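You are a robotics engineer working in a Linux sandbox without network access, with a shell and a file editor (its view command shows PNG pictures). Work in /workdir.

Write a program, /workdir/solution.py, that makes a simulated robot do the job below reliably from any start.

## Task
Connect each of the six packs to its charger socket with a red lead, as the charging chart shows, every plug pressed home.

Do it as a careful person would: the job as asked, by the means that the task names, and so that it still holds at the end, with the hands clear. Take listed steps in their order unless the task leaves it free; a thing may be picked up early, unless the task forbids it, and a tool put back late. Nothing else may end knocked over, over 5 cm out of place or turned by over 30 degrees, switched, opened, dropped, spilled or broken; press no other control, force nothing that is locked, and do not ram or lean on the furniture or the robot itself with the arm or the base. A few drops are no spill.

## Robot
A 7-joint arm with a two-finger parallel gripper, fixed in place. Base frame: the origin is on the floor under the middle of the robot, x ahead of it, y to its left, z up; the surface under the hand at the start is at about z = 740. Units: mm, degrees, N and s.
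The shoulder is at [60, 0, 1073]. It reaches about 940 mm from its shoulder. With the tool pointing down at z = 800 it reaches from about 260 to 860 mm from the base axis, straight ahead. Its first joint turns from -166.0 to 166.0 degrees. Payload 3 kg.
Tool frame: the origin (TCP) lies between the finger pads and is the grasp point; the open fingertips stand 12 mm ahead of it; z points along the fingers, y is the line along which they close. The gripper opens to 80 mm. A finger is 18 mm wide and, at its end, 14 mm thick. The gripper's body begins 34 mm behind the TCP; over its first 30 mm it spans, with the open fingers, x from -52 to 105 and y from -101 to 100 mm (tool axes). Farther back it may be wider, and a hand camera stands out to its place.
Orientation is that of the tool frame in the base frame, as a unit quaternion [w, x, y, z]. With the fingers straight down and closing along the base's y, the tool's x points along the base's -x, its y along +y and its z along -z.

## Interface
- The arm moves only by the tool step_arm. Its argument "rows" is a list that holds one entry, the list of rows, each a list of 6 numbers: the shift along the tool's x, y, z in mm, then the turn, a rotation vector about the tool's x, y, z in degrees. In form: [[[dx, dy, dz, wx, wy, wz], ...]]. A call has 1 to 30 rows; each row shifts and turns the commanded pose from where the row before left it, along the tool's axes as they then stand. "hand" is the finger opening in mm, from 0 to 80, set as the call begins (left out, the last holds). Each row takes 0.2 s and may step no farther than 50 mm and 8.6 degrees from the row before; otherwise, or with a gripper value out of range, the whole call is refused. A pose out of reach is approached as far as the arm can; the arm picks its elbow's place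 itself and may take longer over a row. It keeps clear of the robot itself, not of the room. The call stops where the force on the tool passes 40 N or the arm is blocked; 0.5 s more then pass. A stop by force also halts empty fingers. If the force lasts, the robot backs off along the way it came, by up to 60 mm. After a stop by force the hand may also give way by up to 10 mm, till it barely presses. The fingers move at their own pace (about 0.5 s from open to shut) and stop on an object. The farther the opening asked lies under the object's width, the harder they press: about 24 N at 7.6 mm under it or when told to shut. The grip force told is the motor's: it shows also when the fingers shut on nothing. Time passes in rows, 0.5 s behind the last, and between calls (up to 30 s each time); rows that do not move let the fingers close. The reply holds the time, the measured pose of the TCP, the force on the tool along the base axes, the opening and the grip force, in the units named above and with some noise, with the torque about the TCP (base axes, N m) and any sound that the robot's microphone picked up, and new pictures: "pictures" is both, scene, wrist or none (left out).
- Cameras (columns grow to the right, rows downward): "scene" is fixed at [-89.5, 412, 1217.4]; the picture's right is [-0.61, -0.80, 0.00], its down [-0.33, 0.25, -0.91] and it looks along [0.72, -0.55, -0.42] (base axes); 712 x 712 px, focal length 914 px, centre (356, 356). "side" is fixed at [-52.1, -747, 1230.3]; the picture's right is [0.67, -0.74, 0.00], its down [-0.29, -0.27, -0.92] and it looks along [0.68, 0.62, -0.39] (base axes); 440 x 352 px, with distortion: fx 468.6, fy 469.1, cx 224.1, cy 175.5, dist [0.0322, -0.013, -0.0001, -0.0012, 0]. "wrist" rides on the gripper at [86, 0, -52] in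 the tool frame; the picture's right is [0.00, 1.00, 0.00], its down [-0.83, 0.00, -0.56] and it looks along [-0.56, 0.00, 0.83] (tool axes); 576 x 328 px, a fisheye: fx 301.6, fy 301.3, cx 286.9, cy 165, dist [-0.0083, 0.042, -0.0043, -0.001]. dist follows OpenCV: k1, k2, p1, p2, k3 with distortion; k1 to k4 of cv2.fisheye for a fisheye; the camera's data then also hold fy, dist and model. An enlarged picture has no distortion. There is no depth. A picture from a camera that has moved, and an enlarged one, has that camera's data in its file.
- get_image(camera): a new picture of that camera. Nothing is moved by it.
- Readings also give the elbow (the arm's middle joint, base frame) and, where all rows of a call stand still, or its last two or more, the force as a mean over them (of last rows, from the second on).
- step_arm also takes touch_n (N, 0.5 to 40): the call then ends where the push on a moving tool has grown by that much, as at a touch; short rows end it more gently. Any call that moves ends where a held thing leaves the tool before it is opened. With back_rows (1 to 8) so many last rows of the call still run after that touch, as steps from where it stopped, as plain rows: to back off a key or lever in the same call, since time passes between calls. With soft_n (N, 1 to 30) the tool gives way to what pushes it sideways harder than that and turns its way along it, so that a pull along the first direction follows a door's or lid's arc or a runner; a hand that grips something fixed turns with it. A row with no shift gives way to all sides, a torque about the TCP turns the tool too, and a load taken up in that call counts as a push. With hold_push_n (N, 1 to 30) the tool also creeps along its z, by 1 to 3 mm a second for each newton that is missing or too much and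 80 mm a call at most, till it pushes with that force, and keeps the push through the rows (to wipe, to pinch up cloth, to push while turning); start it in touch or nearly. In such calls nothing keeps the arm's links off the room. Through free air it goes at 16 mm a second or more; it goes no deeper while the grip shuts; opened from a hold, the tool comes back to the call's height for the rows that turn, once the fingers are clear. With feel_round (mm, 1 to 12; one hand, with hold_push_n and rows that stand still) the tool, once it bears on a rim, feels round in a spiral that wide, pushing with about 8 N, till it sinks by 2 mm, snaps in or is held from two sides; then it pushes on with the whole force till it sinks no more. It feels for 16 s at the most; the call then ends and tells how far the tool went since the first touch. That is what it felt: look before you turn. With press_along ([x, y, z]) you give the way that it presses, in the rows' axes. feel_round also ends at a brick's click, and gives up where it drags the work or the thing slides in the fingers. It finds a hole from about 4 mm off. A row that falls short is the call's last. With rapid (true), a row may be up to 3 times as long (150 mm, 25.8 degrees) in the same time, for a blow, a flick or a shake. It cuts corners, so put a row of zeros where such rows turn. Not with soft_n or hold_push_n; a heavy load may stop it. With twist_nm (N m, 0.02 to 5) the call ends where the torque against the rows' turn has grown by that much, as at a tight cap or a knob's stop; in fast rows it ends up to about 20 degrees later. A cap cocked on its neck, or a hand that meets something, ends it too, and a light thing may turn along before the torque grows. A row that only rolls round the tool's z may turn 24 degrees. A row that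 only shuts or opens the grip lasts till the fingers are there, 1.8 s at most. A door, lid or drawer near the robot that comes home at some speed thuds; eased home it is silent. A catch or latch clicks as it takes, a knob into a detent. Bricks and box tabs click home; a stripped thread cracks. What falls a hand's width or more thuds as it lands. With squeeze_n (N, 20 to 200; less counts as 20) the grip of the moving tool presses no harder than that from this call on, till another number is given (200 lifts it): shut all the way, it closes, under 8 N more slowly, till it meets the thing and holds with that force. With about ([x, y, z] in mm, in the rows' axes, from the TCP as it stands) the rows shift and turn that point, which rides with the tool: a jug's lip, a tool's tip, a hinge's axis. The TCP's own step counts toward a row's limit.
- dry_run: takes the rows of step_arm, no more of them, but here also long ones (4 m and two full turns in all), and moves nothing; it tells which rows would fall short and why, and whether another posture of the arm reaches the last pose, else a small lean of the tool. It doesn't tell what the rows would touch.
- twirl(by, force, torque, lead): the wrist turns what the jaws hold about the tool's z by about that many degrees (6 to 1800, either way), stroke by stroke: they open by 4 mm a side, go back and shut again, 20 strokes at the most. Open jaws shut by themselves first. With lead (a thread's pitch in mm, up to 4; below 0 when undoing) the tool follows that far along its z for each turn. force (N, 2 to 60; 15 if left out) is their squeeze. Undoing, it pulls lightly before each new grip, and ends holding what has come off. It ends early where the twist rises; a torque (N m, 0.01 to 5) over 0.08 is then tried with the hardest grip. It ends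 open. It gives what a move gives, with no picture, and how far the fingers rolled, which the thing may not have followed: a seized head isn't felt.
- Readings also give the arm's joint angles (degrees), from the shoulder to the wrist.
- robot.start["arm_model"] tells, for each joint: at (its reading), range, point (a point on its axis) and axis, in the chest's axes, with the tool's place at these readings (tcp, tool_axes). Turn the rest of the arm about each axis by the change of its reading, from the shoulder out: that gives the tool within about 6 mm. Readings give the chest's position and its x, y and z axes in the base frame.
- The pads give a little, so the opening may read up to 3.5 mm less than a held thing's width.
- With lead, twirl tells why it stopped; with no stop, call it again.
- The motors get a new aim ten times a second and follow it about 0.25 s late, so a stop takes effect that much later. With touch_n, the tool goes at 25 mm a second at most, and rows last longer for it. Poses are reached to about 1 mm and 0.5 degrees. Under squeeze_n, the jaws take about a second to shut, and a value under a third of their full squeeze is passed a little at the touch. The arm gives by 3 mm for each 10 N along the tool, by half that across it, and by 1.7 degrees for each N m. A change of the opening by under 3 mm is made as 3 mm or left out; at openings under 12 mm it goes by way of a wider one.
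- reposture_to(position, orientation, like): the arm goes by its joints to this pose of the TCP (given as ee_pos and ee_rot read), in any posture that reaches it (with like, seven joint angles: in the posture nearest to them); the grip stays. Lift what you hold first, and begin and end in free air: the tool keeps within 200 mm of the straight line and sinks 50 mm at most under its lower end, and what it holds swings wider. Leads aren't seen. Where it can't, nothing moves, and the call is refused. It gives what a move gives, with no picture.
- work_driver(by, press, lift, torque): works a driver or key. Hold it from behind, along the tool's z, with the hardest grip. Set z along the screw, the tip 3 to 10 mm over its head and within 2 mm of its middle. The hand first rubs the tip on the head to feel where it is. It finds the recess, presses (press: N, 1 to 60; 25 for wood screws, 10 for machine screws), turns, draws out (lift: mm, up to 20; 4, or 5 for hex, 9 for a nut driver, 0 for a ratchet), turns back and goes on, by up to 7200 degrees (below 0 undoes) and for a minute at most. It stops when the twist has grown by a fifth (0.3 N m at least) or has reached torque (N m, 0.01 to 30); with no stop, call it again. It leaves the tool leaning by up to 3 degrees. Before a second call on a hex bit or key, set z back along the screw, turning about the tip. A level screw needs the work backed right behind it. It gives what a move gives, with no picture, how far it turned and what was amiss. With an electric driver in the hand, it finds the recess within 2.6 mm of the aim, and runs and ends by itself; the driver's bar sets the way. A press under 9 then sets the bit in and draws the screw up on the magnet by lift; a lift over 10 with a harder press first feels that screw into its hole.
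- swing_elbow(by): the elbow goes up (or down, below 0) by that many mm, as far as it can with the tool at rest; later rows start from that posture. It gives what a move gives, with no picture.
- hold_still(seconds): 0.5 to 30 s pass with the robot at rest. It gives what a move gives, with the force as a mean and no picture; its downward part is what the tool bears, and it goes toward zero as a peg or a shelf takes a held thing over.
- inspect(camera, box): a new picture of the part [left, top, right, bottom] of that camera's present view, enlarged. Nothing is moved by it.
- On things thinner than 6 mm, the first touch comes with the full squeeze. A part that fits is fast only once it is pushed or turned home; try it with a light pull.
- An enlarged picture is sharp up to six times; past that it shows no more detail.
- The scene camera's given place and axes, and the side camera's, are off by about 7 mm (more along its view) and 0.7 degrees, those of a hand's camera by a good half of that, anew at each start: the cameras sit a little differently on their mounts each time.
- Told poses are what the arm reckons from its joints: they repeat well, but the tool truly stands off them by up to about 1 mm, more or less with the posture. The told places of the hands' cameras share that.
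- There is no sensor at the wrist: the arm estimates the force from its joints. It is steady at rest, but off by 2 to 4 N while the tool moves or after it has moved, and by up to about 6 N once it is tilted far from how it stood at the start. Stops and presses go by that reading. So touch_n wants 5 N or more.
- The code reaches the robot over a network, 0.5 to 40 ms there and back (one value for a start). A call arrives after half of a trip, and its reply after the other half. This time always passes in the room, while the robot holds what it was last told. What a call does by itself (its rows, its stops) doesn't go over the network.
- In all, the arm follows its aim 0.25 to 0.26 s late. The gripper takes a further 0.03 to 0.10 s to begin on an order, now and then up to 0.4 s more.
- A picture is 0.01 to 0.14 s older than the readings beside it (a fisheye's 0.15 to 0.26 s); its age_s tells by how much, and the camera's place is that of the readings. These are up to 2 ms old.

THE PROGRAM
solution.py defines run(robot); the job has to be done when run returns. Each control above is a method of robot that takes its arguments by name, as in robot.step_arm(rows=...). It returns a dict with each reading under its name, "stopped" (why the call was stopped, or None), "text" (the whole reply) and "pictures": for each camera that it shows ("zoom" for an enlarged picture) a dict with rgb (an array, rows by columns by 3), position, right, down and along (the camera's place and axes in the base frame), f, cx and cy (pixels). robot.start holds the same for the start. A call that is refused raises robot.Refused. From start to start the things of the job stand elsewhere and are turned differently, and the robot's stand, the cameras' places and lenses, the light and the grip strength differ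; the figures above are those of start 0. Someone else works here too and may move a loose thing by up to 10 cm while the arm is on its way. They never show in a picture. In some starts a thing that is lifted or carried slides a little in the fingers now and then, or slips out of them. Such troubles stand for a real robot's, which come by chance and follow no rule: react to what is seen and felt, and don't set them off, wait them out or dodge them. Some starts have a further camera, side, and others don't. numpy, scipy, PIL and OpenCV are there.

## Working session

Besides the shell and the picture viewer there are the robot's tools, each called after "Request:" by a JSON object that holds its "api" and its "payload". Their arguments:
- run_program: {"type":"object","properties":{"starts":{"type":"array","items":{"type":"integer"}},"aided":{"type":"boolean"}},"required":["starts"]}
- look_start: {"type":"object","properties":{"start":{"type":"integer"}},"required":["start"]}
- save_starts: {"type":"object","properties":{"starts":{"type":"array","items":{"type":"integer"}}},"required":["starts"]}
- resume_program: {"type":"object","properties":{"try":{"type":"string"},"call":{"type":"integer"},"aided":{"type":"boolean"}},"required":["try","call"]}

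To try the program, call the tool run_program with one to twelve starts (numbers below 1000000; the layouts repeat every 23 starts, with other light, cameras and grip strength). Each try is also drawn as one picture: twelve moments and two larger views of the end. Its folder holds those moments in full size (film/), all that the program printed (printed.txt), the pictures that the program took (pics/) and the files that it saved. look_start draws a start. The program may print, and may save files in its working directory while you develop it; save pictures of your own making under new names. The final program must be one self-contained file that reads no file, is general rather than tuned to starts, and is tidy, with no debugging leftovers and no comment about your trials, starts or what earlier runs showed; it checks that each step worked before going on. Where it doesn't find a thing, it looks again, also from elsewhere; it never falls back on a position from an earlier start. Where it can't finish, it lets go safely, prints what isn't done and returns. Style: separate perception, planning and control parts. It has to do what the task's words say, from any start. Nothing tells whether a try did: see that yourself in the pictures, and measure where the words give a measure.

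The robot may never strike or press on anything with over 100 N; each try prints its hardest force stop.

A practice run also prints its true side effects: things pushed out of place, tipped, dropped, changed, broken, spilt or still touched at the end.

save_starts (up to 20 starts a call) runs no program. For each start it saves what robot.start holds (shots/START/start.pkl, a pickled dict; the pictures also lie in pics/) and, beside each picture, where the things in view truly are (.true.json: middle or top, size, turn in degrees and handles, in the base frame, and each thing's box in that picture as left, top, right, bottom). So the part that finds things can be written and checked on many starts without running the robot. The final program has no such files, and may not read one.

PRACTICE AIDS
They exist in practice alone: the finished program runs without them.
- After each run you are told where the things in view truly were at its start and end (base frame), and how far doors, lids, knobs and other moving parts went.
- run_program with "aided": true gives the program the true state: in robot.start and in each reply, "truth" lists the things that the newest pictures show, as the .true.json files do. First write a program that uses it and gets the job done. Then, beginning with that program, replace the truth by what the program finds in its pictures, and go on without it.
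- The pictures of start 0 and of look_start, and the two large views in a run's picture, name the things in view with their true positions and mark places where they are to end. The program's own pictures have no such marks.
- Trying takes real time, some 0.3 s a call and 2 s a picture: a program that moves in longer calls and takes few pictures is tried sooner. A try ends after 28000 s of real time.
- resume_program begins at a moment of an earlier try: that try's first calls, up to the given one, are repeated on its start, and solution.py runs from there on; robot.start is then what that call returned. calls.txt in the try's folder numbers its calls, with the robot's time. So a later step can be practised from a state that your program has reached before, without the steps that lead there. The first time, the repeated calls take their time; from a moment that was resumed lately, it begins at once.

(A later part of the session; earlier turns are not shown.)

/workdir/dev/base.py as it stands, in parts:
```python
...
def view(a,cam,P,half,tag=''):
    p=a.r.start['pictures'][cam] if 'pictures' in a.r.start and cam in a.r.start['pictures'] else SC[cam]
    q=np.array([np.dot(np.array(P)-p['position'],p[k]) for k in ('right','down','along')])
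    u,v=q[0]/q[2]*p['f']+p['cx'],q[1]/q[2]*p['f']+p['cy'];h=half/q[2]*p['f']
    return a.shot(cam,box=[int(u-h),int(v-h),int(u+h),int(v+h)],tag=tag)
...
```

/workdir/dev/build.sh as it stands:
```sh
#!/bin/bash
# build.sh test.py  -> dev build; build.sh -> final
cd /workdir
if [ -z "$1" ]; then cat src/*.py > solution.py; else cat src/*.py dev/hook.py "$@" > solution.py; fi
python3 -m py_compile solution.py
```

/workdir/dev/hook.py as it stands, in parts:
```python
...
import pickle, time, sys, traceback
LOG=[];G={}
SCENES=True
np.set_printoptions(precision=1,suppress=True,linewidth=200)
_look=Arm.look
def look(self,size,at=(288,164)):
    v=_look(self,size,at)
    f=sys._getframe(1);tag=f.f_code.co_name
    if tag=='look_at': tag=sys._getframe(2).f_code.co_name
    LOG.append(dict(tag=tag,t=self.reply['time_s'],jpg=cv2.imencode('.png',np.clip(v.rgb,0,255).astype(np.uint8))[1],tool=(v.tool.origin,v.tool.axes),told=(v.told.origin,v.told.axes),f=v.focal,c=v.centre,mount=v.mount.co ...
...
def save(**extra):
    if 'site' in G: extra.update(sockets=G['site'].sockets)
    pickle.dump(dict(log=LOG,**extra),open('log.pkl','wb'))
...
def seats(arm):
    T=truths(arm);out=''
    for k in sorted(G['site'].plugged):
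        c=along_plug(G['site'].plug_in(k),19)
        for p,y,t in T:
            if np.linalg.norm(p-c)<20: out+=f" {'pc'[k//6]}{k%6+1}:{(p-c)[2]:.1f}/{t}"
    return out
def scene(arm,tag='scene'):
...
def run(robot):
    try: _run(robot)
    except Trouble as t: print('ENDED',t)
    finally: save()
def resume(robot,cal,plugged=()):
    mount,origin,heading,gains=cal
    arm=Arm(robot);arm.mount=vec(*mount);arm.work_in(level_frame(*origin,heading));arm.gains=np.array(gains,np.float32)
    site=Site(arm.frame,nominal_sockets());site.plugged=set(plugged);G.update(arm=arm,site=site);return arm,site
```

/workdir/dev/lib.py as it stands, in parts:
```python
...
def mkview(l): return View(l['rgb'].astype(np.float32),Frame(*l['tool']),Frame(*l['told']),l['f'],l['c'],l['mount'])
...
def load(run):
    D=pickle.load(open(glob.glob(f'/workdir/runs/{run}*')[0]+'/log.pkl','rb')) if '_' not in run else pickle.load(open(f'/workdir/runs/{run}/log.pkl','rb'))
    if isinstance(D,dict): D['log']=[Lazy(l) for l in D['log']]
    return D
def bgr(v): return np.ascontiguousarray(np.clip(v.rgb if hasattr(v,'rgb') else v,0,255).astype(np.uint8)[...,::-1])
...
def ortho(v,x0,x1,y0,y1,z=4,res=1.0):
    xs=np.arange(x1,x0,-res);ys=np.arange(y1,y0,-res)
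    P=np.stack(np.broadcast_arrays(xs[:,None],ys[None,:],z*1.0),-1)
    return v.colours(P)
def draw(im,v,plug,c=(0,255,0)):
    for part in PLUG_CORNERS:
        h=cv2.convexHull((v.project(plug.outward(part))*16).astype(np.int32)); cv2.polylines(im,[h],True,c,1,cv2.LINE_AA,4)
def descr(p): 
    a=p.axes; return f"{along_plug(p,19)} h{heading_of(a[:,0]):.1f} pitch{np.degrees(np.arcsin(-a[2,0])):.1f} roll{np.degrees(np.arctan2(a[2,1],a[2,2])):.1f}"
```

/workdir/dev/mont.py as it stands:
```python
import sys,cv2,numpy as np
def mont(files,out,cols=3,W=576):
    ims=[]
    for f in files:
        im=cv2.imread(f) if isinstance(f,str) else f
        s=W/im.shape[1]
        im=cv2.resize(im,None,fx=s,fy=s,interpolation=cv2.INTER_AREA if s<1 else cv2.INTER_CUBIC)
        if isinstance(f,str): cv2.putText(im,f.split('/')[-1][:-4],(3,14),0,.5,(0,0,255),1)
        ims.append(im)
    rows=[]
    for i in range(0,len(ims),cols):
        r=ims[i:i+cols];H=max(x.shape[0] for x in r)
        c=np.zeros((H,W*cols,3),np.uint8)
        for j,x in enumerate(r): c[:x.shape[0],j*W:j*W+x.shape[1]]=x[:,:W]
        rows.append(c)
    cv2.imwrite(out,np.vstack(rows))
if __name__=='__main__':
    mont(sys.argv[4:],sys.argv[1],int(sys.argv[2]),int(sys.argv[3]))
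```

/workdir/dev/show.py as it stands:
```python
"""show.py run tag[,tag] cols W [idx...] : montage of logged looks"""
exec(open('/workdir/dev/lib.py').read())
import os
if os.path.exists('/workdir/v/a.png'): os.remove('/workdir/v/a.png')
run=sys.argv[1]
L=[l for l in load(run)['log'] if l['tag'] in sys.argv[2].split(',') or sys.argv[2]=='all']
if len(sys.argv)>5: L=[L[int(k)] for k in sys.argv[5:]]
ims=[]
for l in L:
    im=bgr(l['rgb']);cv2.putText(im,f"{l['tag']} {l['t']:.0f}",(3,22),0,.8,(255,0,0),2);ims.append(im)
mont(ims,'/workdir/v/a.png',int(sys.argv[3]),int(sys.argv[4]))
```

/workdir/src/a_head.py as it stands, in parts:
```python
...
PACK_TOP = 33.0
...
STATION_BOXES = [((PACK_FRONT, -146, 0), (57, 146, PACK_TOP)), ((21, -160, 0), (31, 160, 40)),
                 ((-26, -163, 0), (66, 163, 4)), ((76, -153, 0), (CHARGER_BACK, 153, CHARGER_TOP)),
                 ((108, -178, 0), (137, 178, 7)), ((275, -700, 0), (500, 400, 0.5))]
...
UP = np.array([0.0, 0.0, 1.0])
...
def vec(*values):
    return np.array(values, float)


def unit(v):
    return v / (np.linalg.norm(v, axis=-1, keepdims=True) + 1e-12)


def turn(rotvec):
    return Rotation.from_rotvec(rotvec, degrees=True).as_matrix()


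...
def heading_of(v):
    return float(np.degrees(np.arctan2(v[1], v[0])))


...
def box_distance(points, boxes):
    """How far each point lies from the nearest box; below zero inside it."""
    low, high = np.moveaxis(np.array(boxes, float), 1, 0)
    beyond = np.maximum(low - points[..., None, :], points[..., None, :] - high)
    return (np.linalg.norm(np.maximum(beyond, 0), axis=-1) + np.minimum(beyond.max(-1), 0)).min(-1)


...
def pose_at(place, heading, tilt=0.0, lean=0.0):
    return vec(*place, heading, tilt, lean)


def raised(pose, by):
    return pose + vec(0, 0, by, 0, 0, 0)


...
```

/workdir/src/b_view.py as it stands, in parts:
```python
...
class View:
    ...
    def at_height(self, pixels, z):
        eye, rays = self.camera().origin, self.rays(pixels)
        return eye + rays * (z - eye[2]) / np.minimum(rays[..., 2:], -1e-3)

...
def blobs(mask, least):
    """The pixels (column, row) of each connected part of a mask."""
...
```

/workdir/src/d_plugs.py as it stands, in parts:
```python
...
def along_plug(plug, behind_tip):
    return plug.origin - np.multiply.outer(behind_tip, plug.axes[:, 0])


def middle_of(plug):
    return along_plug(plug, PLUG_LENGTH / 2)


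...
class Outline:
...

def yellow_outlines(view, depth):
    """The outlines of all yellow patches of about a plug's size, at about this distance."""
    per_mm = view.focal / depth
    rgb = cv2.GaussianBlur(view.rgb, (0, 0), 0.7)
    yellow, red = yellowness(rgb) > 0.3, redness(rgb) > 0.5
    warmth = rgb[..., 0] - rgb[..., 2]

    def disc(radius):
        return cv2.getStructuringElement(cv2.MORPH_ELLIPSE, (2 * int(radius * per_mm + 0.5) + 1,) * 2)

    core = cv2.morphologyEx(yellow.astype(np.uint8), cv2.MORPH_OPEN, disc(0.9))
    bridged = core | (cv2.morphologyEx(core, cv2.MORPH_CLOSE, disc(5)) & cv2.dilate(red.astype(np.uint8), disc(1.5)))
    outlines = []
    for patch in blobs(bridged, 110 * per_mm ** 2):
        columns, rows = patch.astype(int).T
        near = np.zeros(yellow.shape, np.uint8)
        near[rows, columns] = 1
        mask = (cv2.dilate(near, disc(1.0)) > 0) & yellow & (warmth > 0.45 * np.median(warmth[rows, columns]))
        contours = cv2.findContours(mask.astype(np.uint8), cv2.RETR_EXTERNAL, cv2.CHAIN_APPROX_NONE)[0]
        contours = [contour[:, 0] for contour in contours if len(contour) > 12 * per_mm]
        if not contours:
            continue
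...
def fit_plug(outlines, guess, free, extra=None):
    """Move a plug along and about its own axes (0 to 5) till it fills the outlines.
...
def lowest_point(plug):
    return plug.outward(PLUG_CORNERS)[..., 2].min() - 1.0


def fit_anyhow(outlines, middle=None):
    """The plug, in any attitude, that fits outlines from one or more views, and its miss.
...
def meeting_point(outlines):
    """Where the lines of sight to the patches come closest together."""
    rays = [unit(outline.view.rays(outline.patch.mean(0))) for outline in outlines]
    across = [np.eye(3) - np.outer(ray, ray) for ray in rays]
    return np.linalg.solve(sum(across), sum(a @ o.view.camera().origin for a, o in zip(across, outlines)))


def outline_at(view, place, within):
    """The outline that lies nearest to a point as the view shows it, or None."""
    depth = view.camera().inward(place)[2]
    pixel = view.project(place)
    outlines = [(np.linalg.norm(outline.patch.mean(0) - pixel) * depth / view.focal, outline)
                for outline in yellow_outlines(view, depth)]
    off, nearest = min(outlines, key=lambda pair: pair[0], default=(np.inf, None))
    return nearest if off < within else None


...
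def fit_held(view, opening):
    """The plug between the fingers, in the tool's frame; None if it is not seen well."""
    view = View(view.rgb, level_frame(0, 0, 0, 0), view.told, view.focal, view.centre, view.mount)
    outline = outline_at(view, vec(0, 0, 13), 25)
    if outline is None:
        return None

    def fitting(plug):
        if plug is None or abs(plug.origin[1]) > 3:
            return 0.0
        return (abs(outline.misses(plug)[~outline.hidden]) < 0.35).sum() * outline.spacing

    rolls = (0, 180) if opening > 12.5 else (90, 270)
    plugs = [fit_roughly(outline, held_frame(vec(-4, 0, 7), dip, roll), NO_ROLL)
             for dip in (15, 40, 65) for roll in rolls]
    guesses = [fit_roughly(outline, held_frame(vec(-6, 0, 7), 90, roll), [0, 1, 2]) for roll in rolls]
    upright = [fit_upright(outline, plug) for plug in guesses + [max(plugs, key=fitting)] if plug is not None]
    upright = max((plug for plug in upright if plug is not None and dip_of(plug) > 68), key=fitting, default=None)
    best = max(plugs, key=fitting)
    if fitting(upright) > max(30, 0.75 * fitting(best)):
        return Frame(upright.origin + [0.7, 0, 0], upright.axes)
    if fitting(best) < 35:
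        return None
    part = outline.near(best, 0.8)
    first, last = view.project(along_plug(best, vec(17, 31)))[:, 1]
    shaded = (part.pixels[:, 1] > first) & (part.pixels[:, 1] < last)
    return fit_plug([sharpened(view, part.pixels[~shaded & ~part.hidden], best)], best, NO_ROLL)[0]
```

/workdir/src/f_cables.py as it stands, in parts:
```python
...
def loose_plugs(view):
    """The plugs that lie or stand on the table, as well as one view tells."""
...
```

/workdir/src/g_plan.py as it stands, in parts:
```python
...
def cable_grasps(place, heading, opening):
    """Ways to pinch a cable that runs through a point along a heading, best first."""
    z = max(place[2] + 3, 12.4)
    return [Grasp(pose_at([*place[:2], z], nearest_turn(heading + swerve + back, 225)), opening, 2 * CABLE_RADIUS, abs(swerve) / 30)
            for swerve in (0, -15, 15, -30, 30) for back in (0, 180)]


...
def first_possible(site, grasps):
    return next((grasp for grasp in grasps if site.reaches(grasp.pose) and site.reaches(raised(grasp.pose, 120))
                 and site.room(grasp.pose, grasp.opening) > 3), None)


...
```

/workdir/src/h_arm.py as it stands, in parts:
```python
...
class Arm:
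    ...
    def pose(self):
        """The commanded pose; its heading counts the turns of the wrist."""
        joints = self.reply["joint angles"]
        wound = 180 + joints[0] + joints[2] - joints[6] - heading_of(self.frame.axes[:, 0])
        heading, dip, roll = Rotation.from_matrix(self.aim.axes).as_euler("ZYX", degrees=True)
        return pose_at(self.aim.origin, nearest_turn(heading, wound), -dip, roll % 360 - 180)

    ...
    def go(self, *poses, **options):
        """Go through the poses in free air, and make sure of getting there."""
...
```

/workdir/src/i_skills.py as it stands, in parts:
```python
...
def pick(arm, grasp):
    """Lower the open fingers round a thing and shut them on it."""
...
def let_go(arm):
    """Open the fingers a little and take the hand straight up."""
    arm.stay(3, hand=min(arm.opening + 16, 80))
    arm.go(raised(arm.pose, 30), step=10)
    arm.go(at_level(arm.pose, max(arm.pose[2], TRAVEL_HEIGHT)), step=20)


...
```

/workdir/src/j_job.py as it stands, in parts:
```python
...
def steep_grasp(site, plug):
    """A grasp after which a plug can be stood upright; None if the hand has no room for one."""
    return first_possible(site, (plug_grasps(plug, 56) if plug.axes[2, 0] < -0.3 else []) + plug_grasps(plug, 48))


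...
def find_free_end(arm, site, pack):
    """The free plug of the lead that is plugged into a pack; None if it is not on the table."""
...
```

Request:
{"api": "run_program", "payload": {"starts": [0,20,4,13], "aided": true}}

```text
start 0: the program ran to its end; ended at 328 s after 201 calls; force stops 0; side effects: none; picture: runs/037_start0/film.png
truly, at the start (base frame, mm): charging lead middle [659.0, 33.0, 754.0]; yellow plug middle [756.0, 3.0, 745.0], turned -104.0 degrees; yellow plug middle [556.0, 52.0, 745.0], turned -104.0 degrees; charging lead middle [640.0, 85.0, 743.0]; yellow plug middle [741.0, 65.0, 745.0], turned -101.0 degrees; yellow plug middle [539.0, 105.0, 745.0], turned -101.0 degrees; charging lead middle [550.0, 155.0, 743.0]; yellow plug middle [652.0, 168.0, 745.0], turned -83.0 degrees; yellow plug middle [447.0, 143.0, 745.0], turned -83.0 degrees; charging lead middle [697.0, -328.0, 744.0]; yellow plug middle [799.0, -318.0, 745.0], turned -85.0 degrees; yellow plug middle [594.0, -335.0, 745.0], turned -85.0 degrees; charging lead middle [562.0, -371.0, 743.0]; yellow plug middle [660.0, -405.0, 745.0], turned -109.0 degrees; yellow plug middle [465.0, -336.0, 745.0], turned -109.0 degrees; charging lead middle [629.0, -461.0, 743.0]
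truly, at the end (base frame, mm): charging lead middle [659.0, 33.0, 754.0]; yellow plug middle [756.0, 3.0, 745.0], turned -104.0 degrees; yellow plug middle [556.0, 52.0, 745.0], turned -104.0 degrees; charging lead middle [640.0, 85.0, 743.0]; yellow plug middle [741.0, 65.0, 745.0], turned -101.0 degrees; yellow plug middle [539.0, 105.0, 745.0], turned -101.0 degrees; charging lead middle [582.0, -158.0, 832.0]; yellow plug middle [617.0, -218.0, 802.0], turned 180.0 degrees; yellow plug middle [519.0, -118.0, 784.0], turned 0.0 degrees; charging lead middle [697.0, -328.0, 744.0]; yellow plug middle [799.0, -318.0, 745.0], turned -85.0 degrees; yellow plug middle [594.0, -335.0, 745.0], turned -85.0 degrees; charging lead middle [509.0, -107.0, 815.0]; yellow plug middle [490.0, -32.0, 757.0], turned 10.0 degrees; yellow plug middle [519.0, -168.0, 784.0], turned 0.0 degrees; charging lead middle [629.0, -461.0, 743.0]
CAL= ([-3.726, 1.76, 5.72, -0.146, -0.043, 0.233], [519.03, -142.58, 740.02], -0.029, [0.9801, 0.9974, 1.0238]) [97.3 -0.  51. ]
43s pick [-64.5 286.9  14.  187.2  12.    0. ] w 16.3 dz0.2 23.6
71s plug [-134.8 -117.7    5.9] h-92 p-1 r-0 err[ 0.2 -0.2  1. ] tilt90
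79s pick [-134.5 -107.9   15.2  268.4   46.     0. ] w 16.3 dz0.1 23.9
82s  held [13.  -1.2 25.7] 42 W 
90s  held [-6.8 -0.8 31.3] 88 W 
98s  held [-7.5 -0.7 31.6] 88 W 
   peck 0 0 touch -1.6 sunk 6.4 [ 0.5 -0.6 -8. ] ['snap']
113s  pressed [ 0.4 -0.4 -8. ] [ 0. -0. -0.] ['snap']
118s PACK 3  p3:0.3/0
129s plug [-69.7 140.1  17.7] h131 p49 r160 err[-0.6  0.5  0.7] tilt42
137s pick [-70.7 137.   31.5 149.2   5.5 -12. ] w 16.0 dz0.0 24.0
139s  held [13.5 -0.5 27. ] 41 W 
150s  held [-5.7 -0.1 32.8] 89 W 
161s  held [-4.7 -0.2 32.9] 88 W 
   peck 0 0 touch -1.7 sunk 6.3 [ 0.4 -0.7 -8. ] ['snap']
177s  pressed [ 0.3 -0.6 -8.1] [ 0.  0. -0.] ['snap']
182s CHARGER 5  p3:0.3/0 c5:0.3/0 ['snap']
199s pick [ -45.8 -196.1   14.   161.2   12.     0. ] w 16.0 dz0.2 23.9
229s plug [-134.7 -118.3    5.7] h-90 p-1 r0 err[0.3 0.2 0.7] tilt90
237s pick [-134.6 -108.5   15.2  269.6   46.     0. ] w 16.0 dz0.3 24.0
240s  held [12.7 -0.3 26.9] 42 W 
249s  held [-7.1 -0.3 32.1] 89 W 
256s  held [-7.1 -0.1 32. ] 88 W 
   peck 0 0 touch -1.4 sunk 6.5 [ 0.1 -0.  -7.9] ['snap']
271s  pressed [ 0.1 -0.1 -8. ] [0. 0. 0.] ['snap']
276s PACK 4  p3:0.3/1 p4:0.3/0 c5:0.3/0
287s TROUBLE in measure_plug a plug is not seen clearly [-15.  179.  190.2  78.5   0.    0. ] 79.7
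Pack 4: a plug is not seen clearly.
300s TROUBLE in measure_plug a plug is not seen clearly [-14.9 179.  190.2  78.4  -0.    0. ] 79.7
Pack 4: a plug is not seen clearly.
313s TROUBLE in measure_plug a plug is not seen clearly [-14.8 179.3 190.2  78.4  -0.    0. ] 79.7
Pack 4: a plug is not seen clearly.
326s TROUBLE in measure_plug a plug is not seen clearly [-14.5 179.1 190.2  78.5   0.   -0. ] 79.7
Pack 4: a plug is not seen clearly.
ENDED given up

start 20: the program ran to its end; ended at 351 s after 217 calls; force stops 0; side effects: none; picture: runs/037_start20/film.png
truly, at the start (base frame, mm): charging lead middle [703.0, 227.0, 743.0]; yellow plug middle [802.0, 255.0, 745.0], turned -74.0 degrees; yellow plug middle [604.0, 198.0, 745.0], turned -74.0 degrees; charging lead middle [569.0, 234.0, 743.0]; yellow plug middle [665.0, 270.0, 745.0], turned -70.0 degrees; yellow plug middle [472.0, 198.0, 745.0], turned -70.0 degrees; charging lead middle [626.0, 335.0, 743.0]; yellow plug middle [725.0, 365.0, 745.0], turned -73.0 degrees; yellow plug middle [528.0, 306.0, 745.0], turned -73.0 degrees; charging lead middle [637.0, -166.0, 743.0]; yellow plug middle [730.0, -129.0, 745.0], turned -76.0 degrees; yellow plug middle [530.0, -179.0, 745.0], turned -76.0 degrees; charging lead middle [608.0, -223.0, 743.0]; yellow plug middle [710.0, -215.0, 745.0], turned -85.0 degrees; yellow plug middle [505.0, -231.0, 745.0], turned -85.0 degrees; charging lead middle [625.0, -307.0, 743.0]
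truly, at the end (base frame, mm): charging lead middle [703.0, 227.0, 743.0]; yellow plug middle [802.0, 255.0, 745.0], turned -74.0 degrees; yellow plug middle [604.0, 198.0, 745.0], turned -74.0 degrees; charging lead middle [569.0, 234.0, 743.0]; yellow plug middle [665.0, 270.0, 745.0], turned -70.0 degrees; yellow plug middle [472.0, 198.0, 745.0], turned -70.0 degrees; charging lead middle [582.0, -9.0, 832.0]; yellow plug middle [616.0, -68.0, 802.0], turned -180.0 degrees; yellow plug middle [519.0, 32.0, 784.0], turned 0.0 degrees; charging lead middle [637.0, -166.0, 743.0]; yellow plug middle [730.0, -129.0, 745.0], turned -76.0 degrees; yellow plug middle [530.0, -179.0, 745.0], turned -76.0 degrees; charging lead middle [510.0, 43.0, 815.0]; yellow plug middle [490.0, 117.0, 757.0], turned 9.0 degrees; yellow plug middle [519.0, -18.0, 784.0], turned 0.0 degrees; charging lead middle [625.0, -307.0, 743.0]
CAL= ([-5.906, 0.533, 0.719, -0.029, -0.347, 0.203], [519.15, 6.95, 740.21], -0.071, [0.9962, 0.9975, 1.0056]) [97.3 -0.  51. ]
42s pick [ 16.4 301.7  14.  196.7  12.    0. ] w 16.0 dz-0.1 44.5
71s plug [-135.4 -117.9    5.4] h-91 p-1 r-0 err[-0.4  0.2  0.6] tilt90
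79s pick [-135.2 -108.3   15.2  268.6   46.     0. ] w 16.0 dz-0.0 45.2
82s  held [13.4 -0.3 25.9] 40 W 
91s  held [-0.9 -0.7 32.4] 76 W 
98s  held [-7.4 -0.4 32.6] 88 W 
105s  held [-6.8 -0.  32.1] 89 W 
   peck 0 0 touch -1.8 sunk 6.1 [ 0.3 -0.1 -7.9] ['snap']
121s  pressed [ 0.3 -0.  -7.9] [0. 0. 0.] ['snap']
125s PACK 3  p3:0.1/0
136s plug [-64.4 143.9  17.3] h128 p49 r158 err[-0.  -0.1  0.6] tilt41
143s pick [-65.6 140.9  31.2 146.3   5.2 -12. ] w 16.0 dz0.5 45.2
146s  held [12.9  0.3 27.5] 40 W 
155s  held [10.9  0.  29.7] 50 W 
163s  held [-6.2 -0.1 33.3] 87 W 
175s  held [-5.2  0.1 33.2] 86 W 
   peck 0 0 touch -1.5 sunk 3.1 [ 0.2 -0.5 -4.6] []
189s  pressed [ 0.2 -0.1 -7.8] [ 0. -0. -0.] ['snap']
192s CHARGER 5  p3:0.1/0 c5:0.0/1 ['snap']
209s pick [  -5.4 -237.2   14.   185.4   12.     0. ] w 16.0 dz0.1 45.3
240s plug [-135.5 -118.     5.1] h-90 p-1 r-1 err[0.5 0.1 0.4] tilt90
248s pick [-135.5 -108.4   15.2  270.1   46.     0. ] w 16.0 dz-0.0 44.3
250s  held [12.4 -0.1 27.7] 48 W 
259s  held [11.8 -0.4 28. ] 48 W 
267s  held [-4.2 -0.2 32.6] 81 W 
274s  held [-8.2 -0.3 32.2] 90 W 
281s  held [-7.9 -0.2 31.7] 91 W 
   peck 0 0 touch -1.5 sunk 2.7 [ 0.2  0.  -4.2] []
296s  pressed [ 0.3  0.2 -7.6] [-0.  0.  0.] ['snap']
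300s PACK 4  p3:0.1/1 p4:0.1/0 c5:0.0/0
311s TROUBLE in measure_plug a plug is not seen clearly [-35.7 180.5 190.3  95.7   0.    0. ] 80.2
Pack 4: a plug is not seen clearly.
324s TROUBLE in measure_plug a plug is not seen clearly [-35.9 180.4 190.3  95.8   0.   -0. ] 80.2
Pack 4: a plug is not seen clearly.
336s TROUBLE in measure_plug a plug is not seen clearly [-35.6 180.5 190.3  95.7  -0.    0. ] 80.2
Pack 4: a plug is not seen clearly.
349s TROUBLE in measure_plug a plug is not seen clearly [-35.1 180.5 190.3  95.7  -0.    0. ] 80.2
Pack 4: a plug is not seen clearly.
ENDED given up

start 4: the program ran to its end; ended at 350 s after 214 calls; force stops 0; side effects: none; picture: runs/037_start4/film.png
truly, at the start (base frame, mm): charging lead middle [650.0, 91.0, 743.0]; yellow plug middle [747.0, 75.0, 745.0], turned -93.0 degrees; yellow plug middle [542.0, 85.0, 745.0], turned -93.0 degrees; charging lead middle [674.0, 141.0, 743.0]; yellow plug middle [776.0, 135.0, 745.0], turned -93.0 degrees; yellow plug middle [571.0, 147.0, 745.0], turned -93.0 degrees; charging lead middle [692.0, 180.0, 743.0]; yellow plug middle [795.0, 172.0, 745.0], turned -94.0 degrees; yellow plug middle [589.0, 188.0, 745.0], turned -94.0 degrees; charging lead middle [632.0, -296.0, 745.0]; yellow plug middle [736.0, -313.0, 746.0], turned -102.0 degrees; yellow plug middle [530.0, -289.0, 745.0], turned -93.0 degrees; charging lead middle [674.0, -307.0, 744.0]; yellow plug middle [770.0, -337.0, 745.0], turned -104.0 degrees; yellow plug middle [579.0, -268.0, 750.0], turned -113.0 degrees; charging lead middle [651.0, -408.0, 743.0]
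truly, at the end (base frame, mm): charging lead middle [650.0, 91.0, 743.0]; yellow plug middle [747.0, 75.0, 745.0], turned -93.0 degrees; yellow plug middle [542.0, 85.0, 745.0], turned -93.0 degrees; charging lead middle [632.0, -109.0, 832.0]; yellow plug middle [667.0, -168.0, 802.0], turned -180.0 degrees; yellow plug middle [569.0, -68.0, 784.0], turned 0.0 degrees; charging lead middle [692.0, 180.0, 743.0]; yellow plug middle [795.0, 172.0, 745.0], turned -94.0 degrees; yellow plug middle [589.0, 188.0, 745.0], turned -94.0 degrees; charging lead middle [559.0, -56.0, 814.0]; yellow plug middle [540.0, 21.0, 757.0], turned 7.0 degrees; yellow plug middle [569.0, -118.0, 784.0], turned 0.0 degrees; charging lead middle [670.0, -302.0, 743.0]; yellow plug middle [768.0, -337.0, 745.0], turned -109.0 degrees; yellow plug middle [573.0, -268.0, 745.0], turned -109.0 degrees; charging lead middle [651.0, -408.0, 743.0]
CAL= ([-0.62, 3.2, -4.323, 0.705, -0.007, -0.175], [568.5, -93.25, 740.08], 0.04, [0.9961, 0.9904, 1.0141]) [97.3  0.1 51. ]
43s pick [ 10.4 239.1  14.  176.4  12.    0. ] w 16.1 dz0.2 26.9
72s plug [-136.1 -118.6    5.7] h-90 p-1 r-4 err[-0.5  0.1  0.8] tilt90
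80s pick [-136.1 -108.9   15.2  270.    46.     0. ] w 16.0 dz0.0 26.9
83s  held [13.7  0.7 26.2] 41 W 
91s  held [-6.1  0.8 32.3] 87 W 
99s  held [-6.2  0.9 32.2] 87 W 
   peck 0 0 touch -1.5 sunk 2.8 [-0.2 -0.2 -4.3] []
114s  pressed [-0.2 -0.2 -8.1] [-0.  0. -0.] ['snap']
118s PACK 3  p3:0.2/0
130s plug [-65.  143.   17.2] h130 p50 r163 err[-0.6 -0.3  0.3] tilt41
137s pick [-66.  140.5  31.1 141.9   5.4 -12. ] w 16.1 dz0.4 27.5
140s  held [10.4 -0.9 30.4] 51 W 
148s  held [-5.6 -0.2 33.2] 88 W 
160s  held [-5.8  0.9 33.1] 87 W 
   peck 0 0 touch -1.3 sunk 2.8 [ 0.3 -1.  -4.1] []
175s  pressed [ 0.1 -0.7 -8. ] [ 0. -0. -0.] ['snap']
179s CHARGER 5  p3:0.2/0 c5:0.2/1 ['snap']
196s pick [ -30.7 -195.7   14.   178.8   12.     0. ] w 16.1 dz-0.4 26.9
227s plug [-135.4 -118.     5.3] h-90 p-1 r1 err[-0.8 -0.4  0.4] tilt90
235s pick [-135.3 -108.4   15.2  269.6   46.     0. ] w 16.0 dz0.4 27.4
238s  held [12.9  0.7 26.7] 41 W 
247s  held [-8.5  0.9 32.1] 91 W 
254s  held [-8.6  0.5 32.2] 91 W 
   peck 0 0 touch -1.4 sunk 6.5 [ 0.   0.1 -7.9] ['snap']
270s  pressed [-0.1  0.1 -8. ] [-0. -0. -0.] ['snap']
274s PACK 4  p3:0.2/1 p4:0.2/0 c5:0.2/1
285s plug [-28.1 110.4  17.2] h110 p54 r-170 err[0.3 0.1 0.3] tilt37
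291s pick [-20.8  89.7  50.1 109.6   0.    0. ] w 3.9 dz0.2 27.0
299s drawn forward
308s TROUBLE in measure_plug a plug is not seen clearly [-21.7 184.2 189.7  84.4  -0.    0. ] 79.9
Pack 4: a plug is not seen clearly.
322s TROUBLE in measure_plug a plug is not seen clearly [-21.4 184.  189.9  84.3   0.    0. ] 79.9
Pack 4: a plug is not seen clearly.
335s TROUBLE in measure_plug a plug is not seen clearly [-21.9 184.1 189.9  84.3   0.    0. ] 79.9
Pack 4: a plug is not seen clearly.
348s TROUBLE in measure_plug a plug is not seen clearly [-22.1 184.2 189.8  84.4   0.   -0. ] 79.9
Pack 4: a plug is not seen clearly.
ENDED given up

start 13: the program ran to its end; ended at 379 s after 244 calls; force stops 0; side effects: none; picture: runs/037_start13/film.png
truly, at the start (base frame, mm): charging lead middle [330.0, 555.0, 743.0]; yellow plug middle [401.0, 630.0, 745.0], turned -44.0 degrees; yellow plug middle [260.0, 481.0, 745.0], turned -44.0 degrees; charging lead middle [327.0, 681.0, 757.0]; yellow plug middle [426.0, 711.0, 745.0], turned -71.0 degrees; yellow plug middle [228.0, 648.0, 746.0], turned -73.0 degrees; charging lead middle [252.0, 650.0, 743.0]; yellow plug middle [340.0, 704.0, 745.0], turned -58.0 degrees; yellow plug middle [164.0, 596.0, 745.0], turned -58.0 degrees; charging lead middle [615.0, 233.0, 745.0]; yellow plug middle [673.0, 319.0, 746.0], turned -33.0 degrees; yellow plug middle [555.0, 149.0, 745.0], turned -37.0 degrees; charging lead middle [665.0, 260.0, 745.0]; yellow plug middle [734.0, 339.0, 745.0], turned -44.0 degrees; yellow plug middle [603.0, 178.0, 746.0], turned -36.0 degrees; charging lead middle [748.0, 242.0, 743.0]
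truly, at the end (base frame, mm): charging lead middle [488.0, 406.0, 833.0]; yellow plug middle [555.0, 388.0, 802.0], turned -135.0 degrees; yellow plug middle [416.0, 390.0, 784.0], turned 46.0 degrees; charging lead middle [327.0, 681.0, 757.0]; yellow plug middle [426.0, 711.0, 745.0], turned -71.0 degrees; yellow plug middle [228.0, 648.0, 746.0], turned -73.0 degrees; charging lead middle [252.0, 650.0, 743.0]; yellow plug middle [340.0, 704.0, 745.0], turned -58.0 degrees; yellow plug middle [164.0, 596.0, 745.0], turned -58.0 degrees; charging lead middle [396.0, 392.0, 812.0]; yellow plug middle [325.0, 433.0, 756.0], turned 60.0 degrees; yellow plug middle [450.0, 355.0, 784.0], turned 45.0 degrees; charging lead middle [381.0, 185.0, 745.0]; yellow plug middle [431.0, 95.0, 745.0], turned 29.0 degrees; yellow plug middle [329.0, 275.0, 745.0], turned 31.0 degrees; charging lead middle [748.0, 242.0, 743.0]
-119.     5. ] h-90 p-1 r1 err[-0.5  0.2  0.6] tilt90
79s pick [-134.8 -109.5   15.2  269.6   46.     0. ] w 16.0 dz0.2 33.6
82s  held [12.4  0.9 27.8] 44 W 
90s  held [12.5  0.8 27.8] 43 W 
99s  held [12.8  0.4 27.5] 42 W 
108s  held [-5.3  0.3 32.8] 81 W 
114s  held [-10.    0.5  31.9] 92 W 
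121s  held [-10.6   0.4  32.2] 92 W 
   peck 0 0 touch -2.6 sunk 7.3 [-0.7  1.1 -9.9] ['snap']
138s  pressed [-0.8  1.2 -9.9] [-0. -0.  0.] ['snap']
142s PACK 3  p3:-0.2/2
152s plug [-55.5 149.7  16.8] h122 p50 r158 err[-1.6  1.6  0.3] tilt41
160s pick [-57.1 146.9  30.6 139.6   5.  -12. ] w 16.2 dz0.1 33.7
162s  held [ 8.7  0.5 30.6] 54 W 
172s  held [ 4.7  0.1 32.5] 61 W 
179s  held [-7.9 -0.1 33. ] 91 W 
191s  held [-8.8  0.2 33. ] 91 W 
   peck 0 0 touch -0.8 sunk 2.5 [ 0.7  0.  -3.3] []
205s  pressed [ 0.9  0.1 -7.1] [-0.  0. -0.] ['snap']
209s CHARGER 5  p3:-0.2/1 c5:-0.5/0 ['snap']
226s pick [ -63.8 -243.8   14.   187.9   12.     0. ] w 16.0 dz1.4 34.3
256s plug [-135.6 -117.3    6.8] h-87 p9 r-4 err[-0.6 -0.2  0.4] tilt79
264s pick [-136.1 -108.7   17.1  273.1   38.7    0. ] w 16.0 dz3.0 34.0
266s  held [ 9.8 -0.2 29.6] 51 W 
275s  held [-5.7  0.1 33.5] 82 W 
281s  held [-8.9  0.4 32.7] 90 W 
288s  held [-8.8  0.3 33.1] 90 W 
   peck 0 0 touch -1.5 sunk 2.7 [-0.1  0.4 -4.2] []
303s  pressed [-0.3  0.8 -7.6] [ 0.  0. -0.] ['snap']
307s PACK 4  p3:-0.2/1 p4:-0.2/1 c5:-0.5/0
318s plug [-40.  113.6  16.9] h115 p50 r-172 err[0.5 0.1 1.4] tilt40
324s pick [-30.2  92.1  48.4 114.6   0.    0. ] w 3.6 dz-0.5 33.8
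332s drawn forward
340s plug [-33.  119.5  16.5] h108 p48 r-173 err[0.5 0.4 1. ] tilt43
340s TROUBLE in draw_forward the hand has no room at a lead's free end [-34.3 188.8 189.2  90.3  -0.    0. ] 79.6
Pack 4: the hand has no room at a lead's free end.
352s plug [-32.7 119.2  15.4] h108 p48 r-174 err[ 0.7  0.1 -0.1] tilt43
352s TROUBLE in draw_forward the hand has no room at a lead's free end [-34.2 188.7 189.3  90.2   0.    0. ] 79.6
Pack 4: the hand has no room at a lead's free end.
365s plug [-32.8 119.2  15.7] h108 p48 r-175 err[0.6 0.1 0.3] tilt43
365s TROUBLE in draw_forward the hand has no room at a lead's free end [-34.3 188.5 189.2  90.3   0.    0. ] 79.6
Pack 4: the hand has no room at a lead's free end.
377s plug [-32.9 119.1  15.9] h107 p48 r-174 err[0.5 0.  0.4] tilt43
377s TROUBLE in draw_forward the hand has no room at a lead's free end [-34.6 188.5 189.5  90.3   0.   -0. ] 79.6
Pack 4: the hand has no room at a lead's free end.
ENDED given up
```

```bash
cd /workdir
cat > /tmp/a.py <<'EOF'
exec(open('/workdir/dev/lib.py').read())
ims=[]
for run in ('037_start0','037_start20'):
    L=load(run)['log']
    f=[l for l in L if l['tag']=='find_free_end'][-1]
    m=[l for l in L if l['tag']=='measure_plug'][-2:]
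    v=mkview(f);im=bgr(v)
    P=[p for p in loose_plugs(v)]
    for p in P: draw(im,v,p);print(descr(p))
    ims.append(im)
    for l in m:
        v=mkview(l);im=bgr(v)
        for o in yellow_outlines(v,275):
            for p,hid in zip(o.pixels,o.hidden): cv2.circle(im,tuple((p*16).astype(int).tolist()),20,(255,0,255) if hid else (255,255,0),-1,cv2.LINE_AA,4)
        ims.append(im)
mont(ims,'/workdir/v/a.png',3,440)
EOF
python3 /tmp/a.py; grep -n "" runs/037_start4/calls.txt | awk '$2>283 && $2<293' | cut -c1-60
```

```text
[-27.73 110.34  17.12] h107.7 pitch55.0 roll-178.9
[ 21.   247.97   5.  ] h169.7 pitch-0.0 roll0.0
[-46.23 191.99   5.  ] h-158.7 pitch-0.0 roll0.0
[-27.7  110.73  17.15] h109.1 pitch53.8 roll-174.1
[  11.59 -187.43    5.  ] h-169.5 pitch-0.0 roll0.0
168:168 284.9 s step_arm
169:169 284.9 s inspect
170:170 285.4 s get_image
171:171 287.0 s step_arm
172:172 288.3 s step_arm
173:173 289.6 s step_arm
174:174 291.2 s step_arm
```

View /workdir/v/a.png

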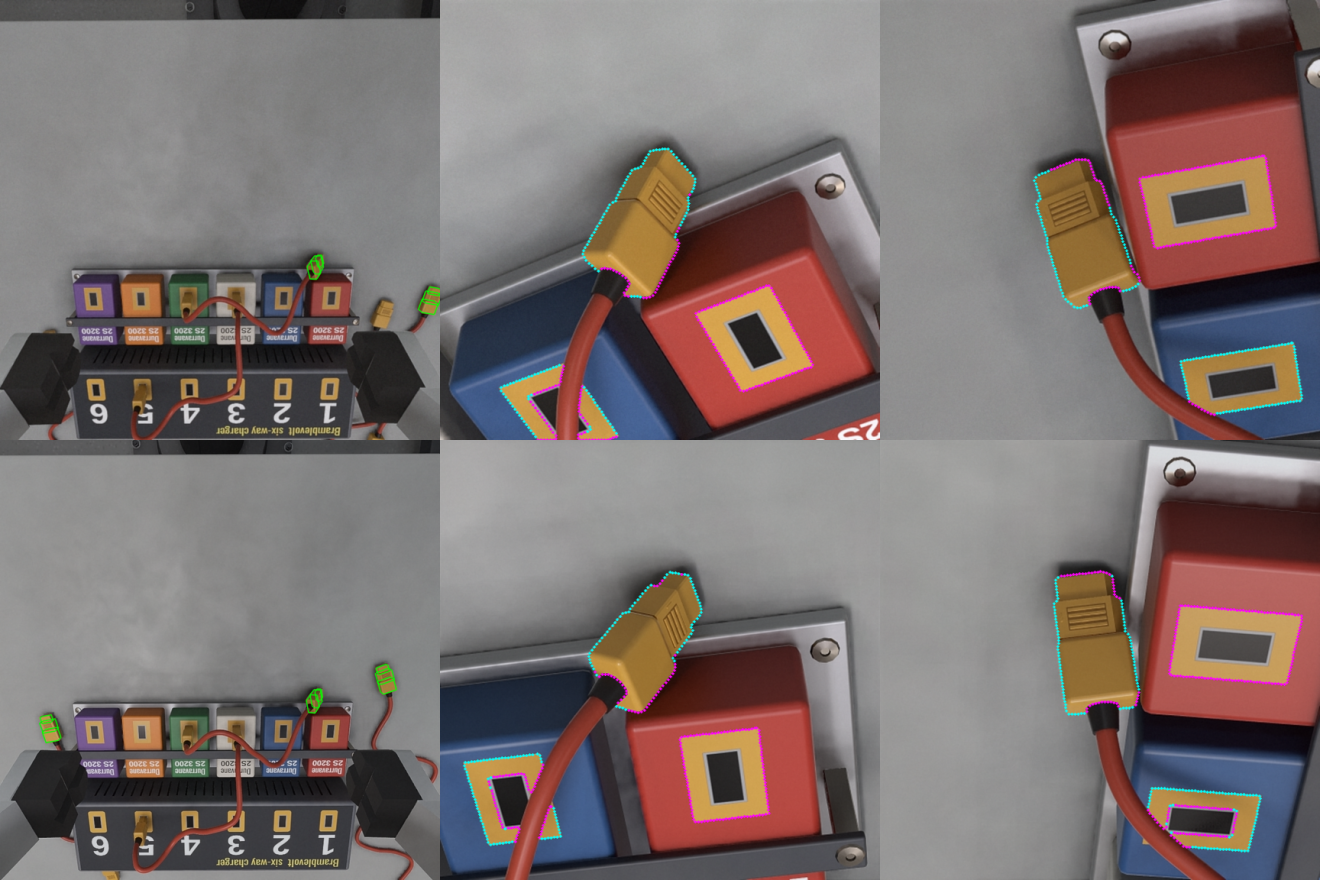

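```bash
cd /workdir; cat > /tmp/a.py <<'EOF'
exec(open('/workdir/dev/lib.py').read())
for run in ('037_start0','037_start20'):
    L=load(run)['log']
    f=[l for l in L if l['tag']=='find_free_end'][-1]
    m=[l for l in L if l['tag']=='measure_plug'][-2:]
    p=min(loose_plugs(mkview(f)),key=lambda p:np.linalg.norm(p.origin-[-30,110,10]))
    O=[outline_at(mkview(l),middle_of(p),22) for l in m]
    print([o.patch.mean(0) for o in O],meeting_point(O))
    q,miss=fit_anyhow(O,meeting_point(O));print(descr(q),miss,lowest_point(q))
    q,miss=fit_plug(O,p,list(range(6)));print(descr(q),miss,lowest_point(q))
EOF
python3 /tmp/a.py; python3 dev/show.py 037_start4 charger,pack 2 660 1 2
```

```text
[array([266.38, 292.39]), array([330.74, 288.73])] [-19.74 104.92   2.43]
[-23.59 106.87  10.14] h126.0 pitch25.0 roll-174.9 2.546054199860238 -0.9022122042984675
[-28.86 109.95  17.86] h108.5 pitch54.4 roll-169.6 1.8351961524846419 0.44303033808946624
[array([272.29, 261.77]), array([350.93, 267.62])] [-17.86 107.89   3.63]
[-19.93 108.34   6.76] h143.8 pitch6.8 roll172.5 2.980636722853605 -0.3108826894654948
[-29.   110.81  18.  ] h109.0 pitch54.8 roll-169.7 1.7225069489638603 0.5306311628727591
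```

View /workdir/v/a.png

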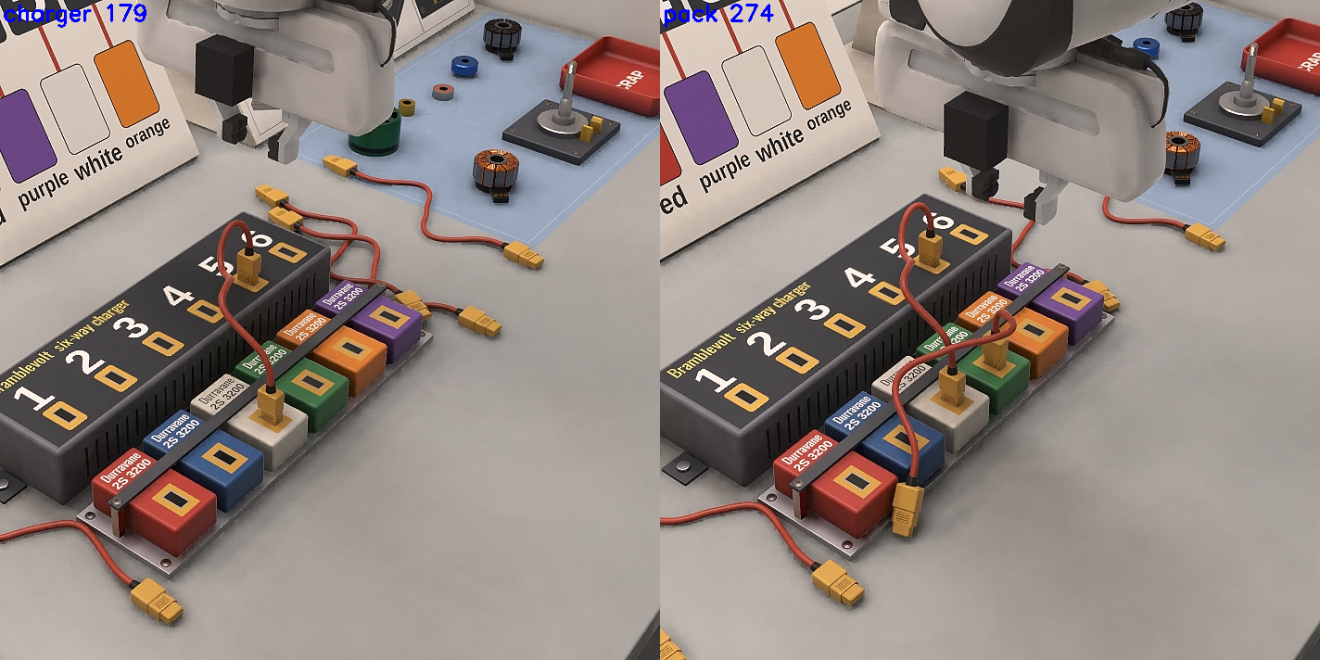

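```bash
cd /workdir; python3 - <<'EOF'
s=open('src/d_plugs.py').read()
s=s.replace('''def yellow_outlines(view, depth):
    """The outlines of all yellow patches of about a plug's size, at about this distance."""''','''def yellow_outlines(view, depth, on_table=True):
    """The outlines of all yellow patches of about a plug's size, at about this distance.

    On the table, patches that only a cable parts count as one."""''')
s=s.replace('''    bridged = core | (cv2.morphologyEx(core, cv2.MORPH_CLOSE, disc(5)) & cv2.dilate(red.astype(np.uint8), disc(1.5)))
    outlines = []
    for patch in blobs(bridged, 110 * per_mm ** 2):''','''    if on_table:
        gaps = cv2.morphologyEx(core, cv2.MORPH_CLOSE, disc(5)) & cv2.dilate(red.astype(np.uint8), disc(1.5))
        rows, columns = np.nonzero(gaps & ~core)
        off_packs = box_distance(view.at_height(np.stack([columns, rows], 1), PACK_TOP), STATION_BOXES[:1]) > 1
        core[rows[off_packs], columns[off_packs]] = 1
    outlines = []
    for patch in blobs(core, 110 * per_mm ** 2):''')
s=s.replace("def outline_at(view, place, within):","def outline_at(view, place, within, on_table=True):")
s=s.replace("for outline in yellow_outlines(view, depth)]\n    off","for outline in yellow_outlines(view, depth, on_table)]\n    off")
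s=s.replace("outline_at(view, vec(0, 0, 13), 25)","outline_at(view, vec(0, 0, 13), 25, on_table=False)")
open('src/d_plugs.py','w').write(s)
s=open('dev/hook.py').read()
s=s.replace("LOG=[];G={}\n","""LOG=[];G={}
import builtins
DBG=open('dbg.txt','w',buffering=1)
def show(*a): builtins.print(*a);builtins.print(*a,file=DBG)
def print(*a):
    builtins.print(*a,file=DBG)
    if str(a[0]).startswith(('Pack ','ENDED','Not ')) or G.get('loud'): builtins.print(f"{G['arm'].reply['time_s']:.0f}s",*a)
""")
s=s.replace("    finally: save()","""    finally:
        G['loud']=0
        if 'site' in G: show('END',seats(G['arm']))
        save()""")
open('dev/hook.py','w').write(s)
EOF
python3 /tmp/a.py
cat > dev/t_a.py <<'EOF'
def _run(robot):
    arm,site=resume(robot,([-0.62, 3.2, -4.323, 0.705, -0.007, -0.175], [568.5, -93.25, 740.08], 0.04, [0.9961, 0.9904, 1.0141]),[2,3,10])
    pack=3;anchor=site.sockets[pack]
    plug=find_free_end(arm,site,pack)
    for A,dwell,out in ((55,0,0),(85,0,0),(85,0,25),(110,15,0)):
        grasp=first_possible(site,[g for b in (50,56,62) for g in cable_grasps(along_plug(plug,b),heading_of(plug.axes[:,0]),24)])
        pick(arm,grasp)
        r=grasp.pose[:3]-anchor;r[:2]+=unit(r[:2])*out
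        at=lambda a,z:pose_at(anchor+turn([0,0,a])@r+z*UP,grasp.pose[3]+a)
        arm.go(raised(grasp.pose,10),*[at(a,10) for a in np.linspace(0,A,6)[1:]],step=10,settle=3+dwell)
        scene(arm,'over')
        arm.go(at(A,-3),step=8,settle=2)
        let_go(arm);scene(arm,'after')
        plug=find_free_end(arm,site,pack)
        show(A,dwell,out,descr(plug),seats(arm),steep_grasp(site,plug))
EOF
dev/build.sh dev/t_a.py
```

```text
[array([266.38, 292.39]), array([266.8 , 304.43])] [-29.24 110.79  15.87]
[-28.92 109.99  17.94] h108.4 pitch54.2 roll-168.5 0.23544389158207252 0.5023403101872899
[-28.94 110.    17.96] h108.4 pitch54.2 roll-168.3 0.23512079240608819 0.5165800356850656
[array([272.29, 261.77]), array([281.7 , 267.07])] [-28.91 111.42  15.53]
[-29.01 110.81  18.01] h109.0 pitch54.8 roll-170.1 0.14888892456429884 0.565843736515812
[-29.   110.81  18.  ] h109.0 pitch54.7 roll-170.1 0.14842742752044918 0.5588375384706132
```

Request:
{"api": "resume_program", "payload": {"try": "037_start4", "call": 170, "aided": true}}

```text
start 4: the program ran to its end; ended at 385 s after 73 calls; force stops 0; side effects: ch lead3 is still touched; picture: runs/038_start4/film.png
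truly, at the start (base frame, mm): charging lead middle [650.0, 91.0, 743.0]; yellow plug middle [747.0, 75.0, 745.0], turned -93.0 degrees; yellow plug middle [542.0, 85.0, 745.0], turned -93.0 degrees; charging lead middle [674.0, 141.0, 743.0]; yellow plug middle [776.0, 135.0, 745.0], turned -93.0 degrees; yellow plug middle [571.0, 147.0, 745.0], turned -93.0 degrees; charging lead middle [692.0, 180.0, 743.0]; yellow plug middle [795.0, 172.0, 745.0], turned -94.0 degrees; yellow plug middle [589.0, 188.0, 745.0], turned -94.0 degrees; charging lead middle [632.0, -296.0, 745.0]; yellow plug middle [736.0, -313.0, 746.0], turned -102.0 degrees; yellow plug middle [530.0, -289.0, 745.0], turned -93.0 degrees; charging lead middle [674.0, -307.0, 744.0]; yellow plug middle [770.0, -337.0, 745.0], turned -104.0 degrees; yellow plug middle [579.0, -268.0, 750.0], turned -113.0 degrees; charging lead middle [651.0, -408.0, 743.0]
truly, at the end (base frame, mm): charging lead middle [650.0, 91.0, 743.0]; yellow plug middle [747.0, 75.0, 745.0], turned -93.0 degrees; yellow plug middle [542.0, 85.0, 745.0], turned -93.0 degrees; charging lead middle [632.0, -109.0, 832.0]; yellow plug middle [667.0, -168.0, 802.0], turned -180.0 degrees; yellow plug middle [569.0, -68.0, 784.0], turned 0.0 degrees; charging lead middle [692.0, 180.0, 743.0]; yellow plug middle [795.0, 172.0, 745.0], turned -94.0 degrees; yellow plug middle [589.0, 188.0, 745.0], turned -94.0 degrees; charging lead middle [541.0, -64.0, 806.0]; yellow plug middle [527.0, 24.0, 752.0], turned -12.0 degrees; yellow plug middle [569.0, -118.0, 784.0], turned 1.0 degrees; charging lead middle [670.0, -302.0, 743.0]; yellow plug middle [768.0, -337.0, 745.0], turned -109.0 degrees; charging lead middle [651.0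, -408.0, 743.0]; yellow plug middle [753.0, -422.0, 745.0], turned -98.0 degrees
55 0 0 [-36.4 112.9  17.7] h109 p51 r-164  p3:0.2/1 p4:0.2/0 c5:0.2/1 None
85 0 0 [-37.3 106.9  17. ] h101 p51 r-164  p3:0.2/1 p4:0.2/0 c5:0.2/1 None
85 0 25 [-33.1 109.6  16.2] h86 p50 r-175  p3:0.2/1 p4:0.2/0 c5:0.2/1 None
385s ENDED the fingers did not shut on what they were meant to
END  p3:0.2/1 p4:0.2/0 c5:0.2/1
```

```bash
cd /workdir
cat > /tmp/a.py <<'EOF'
exec(open('/workdir/dev/lib.py').read())
ims=[]
for run in ('037_start0','037_start20','037_start4','037_start13'):
    L=load(run)['log']
    for i,l in enumerate(L[:-1]):
        if l['tag']=='take_loose_lead' and L[i+1]['tag']=='measure_plug':
            ims.append(bgr(ortho(mkview(l),-250,0,-170,170)))
mont(ims,'/workdir/v/a.png',4,340)
EOF
python3 /tmp/a.py
```

```text
(no output)
```

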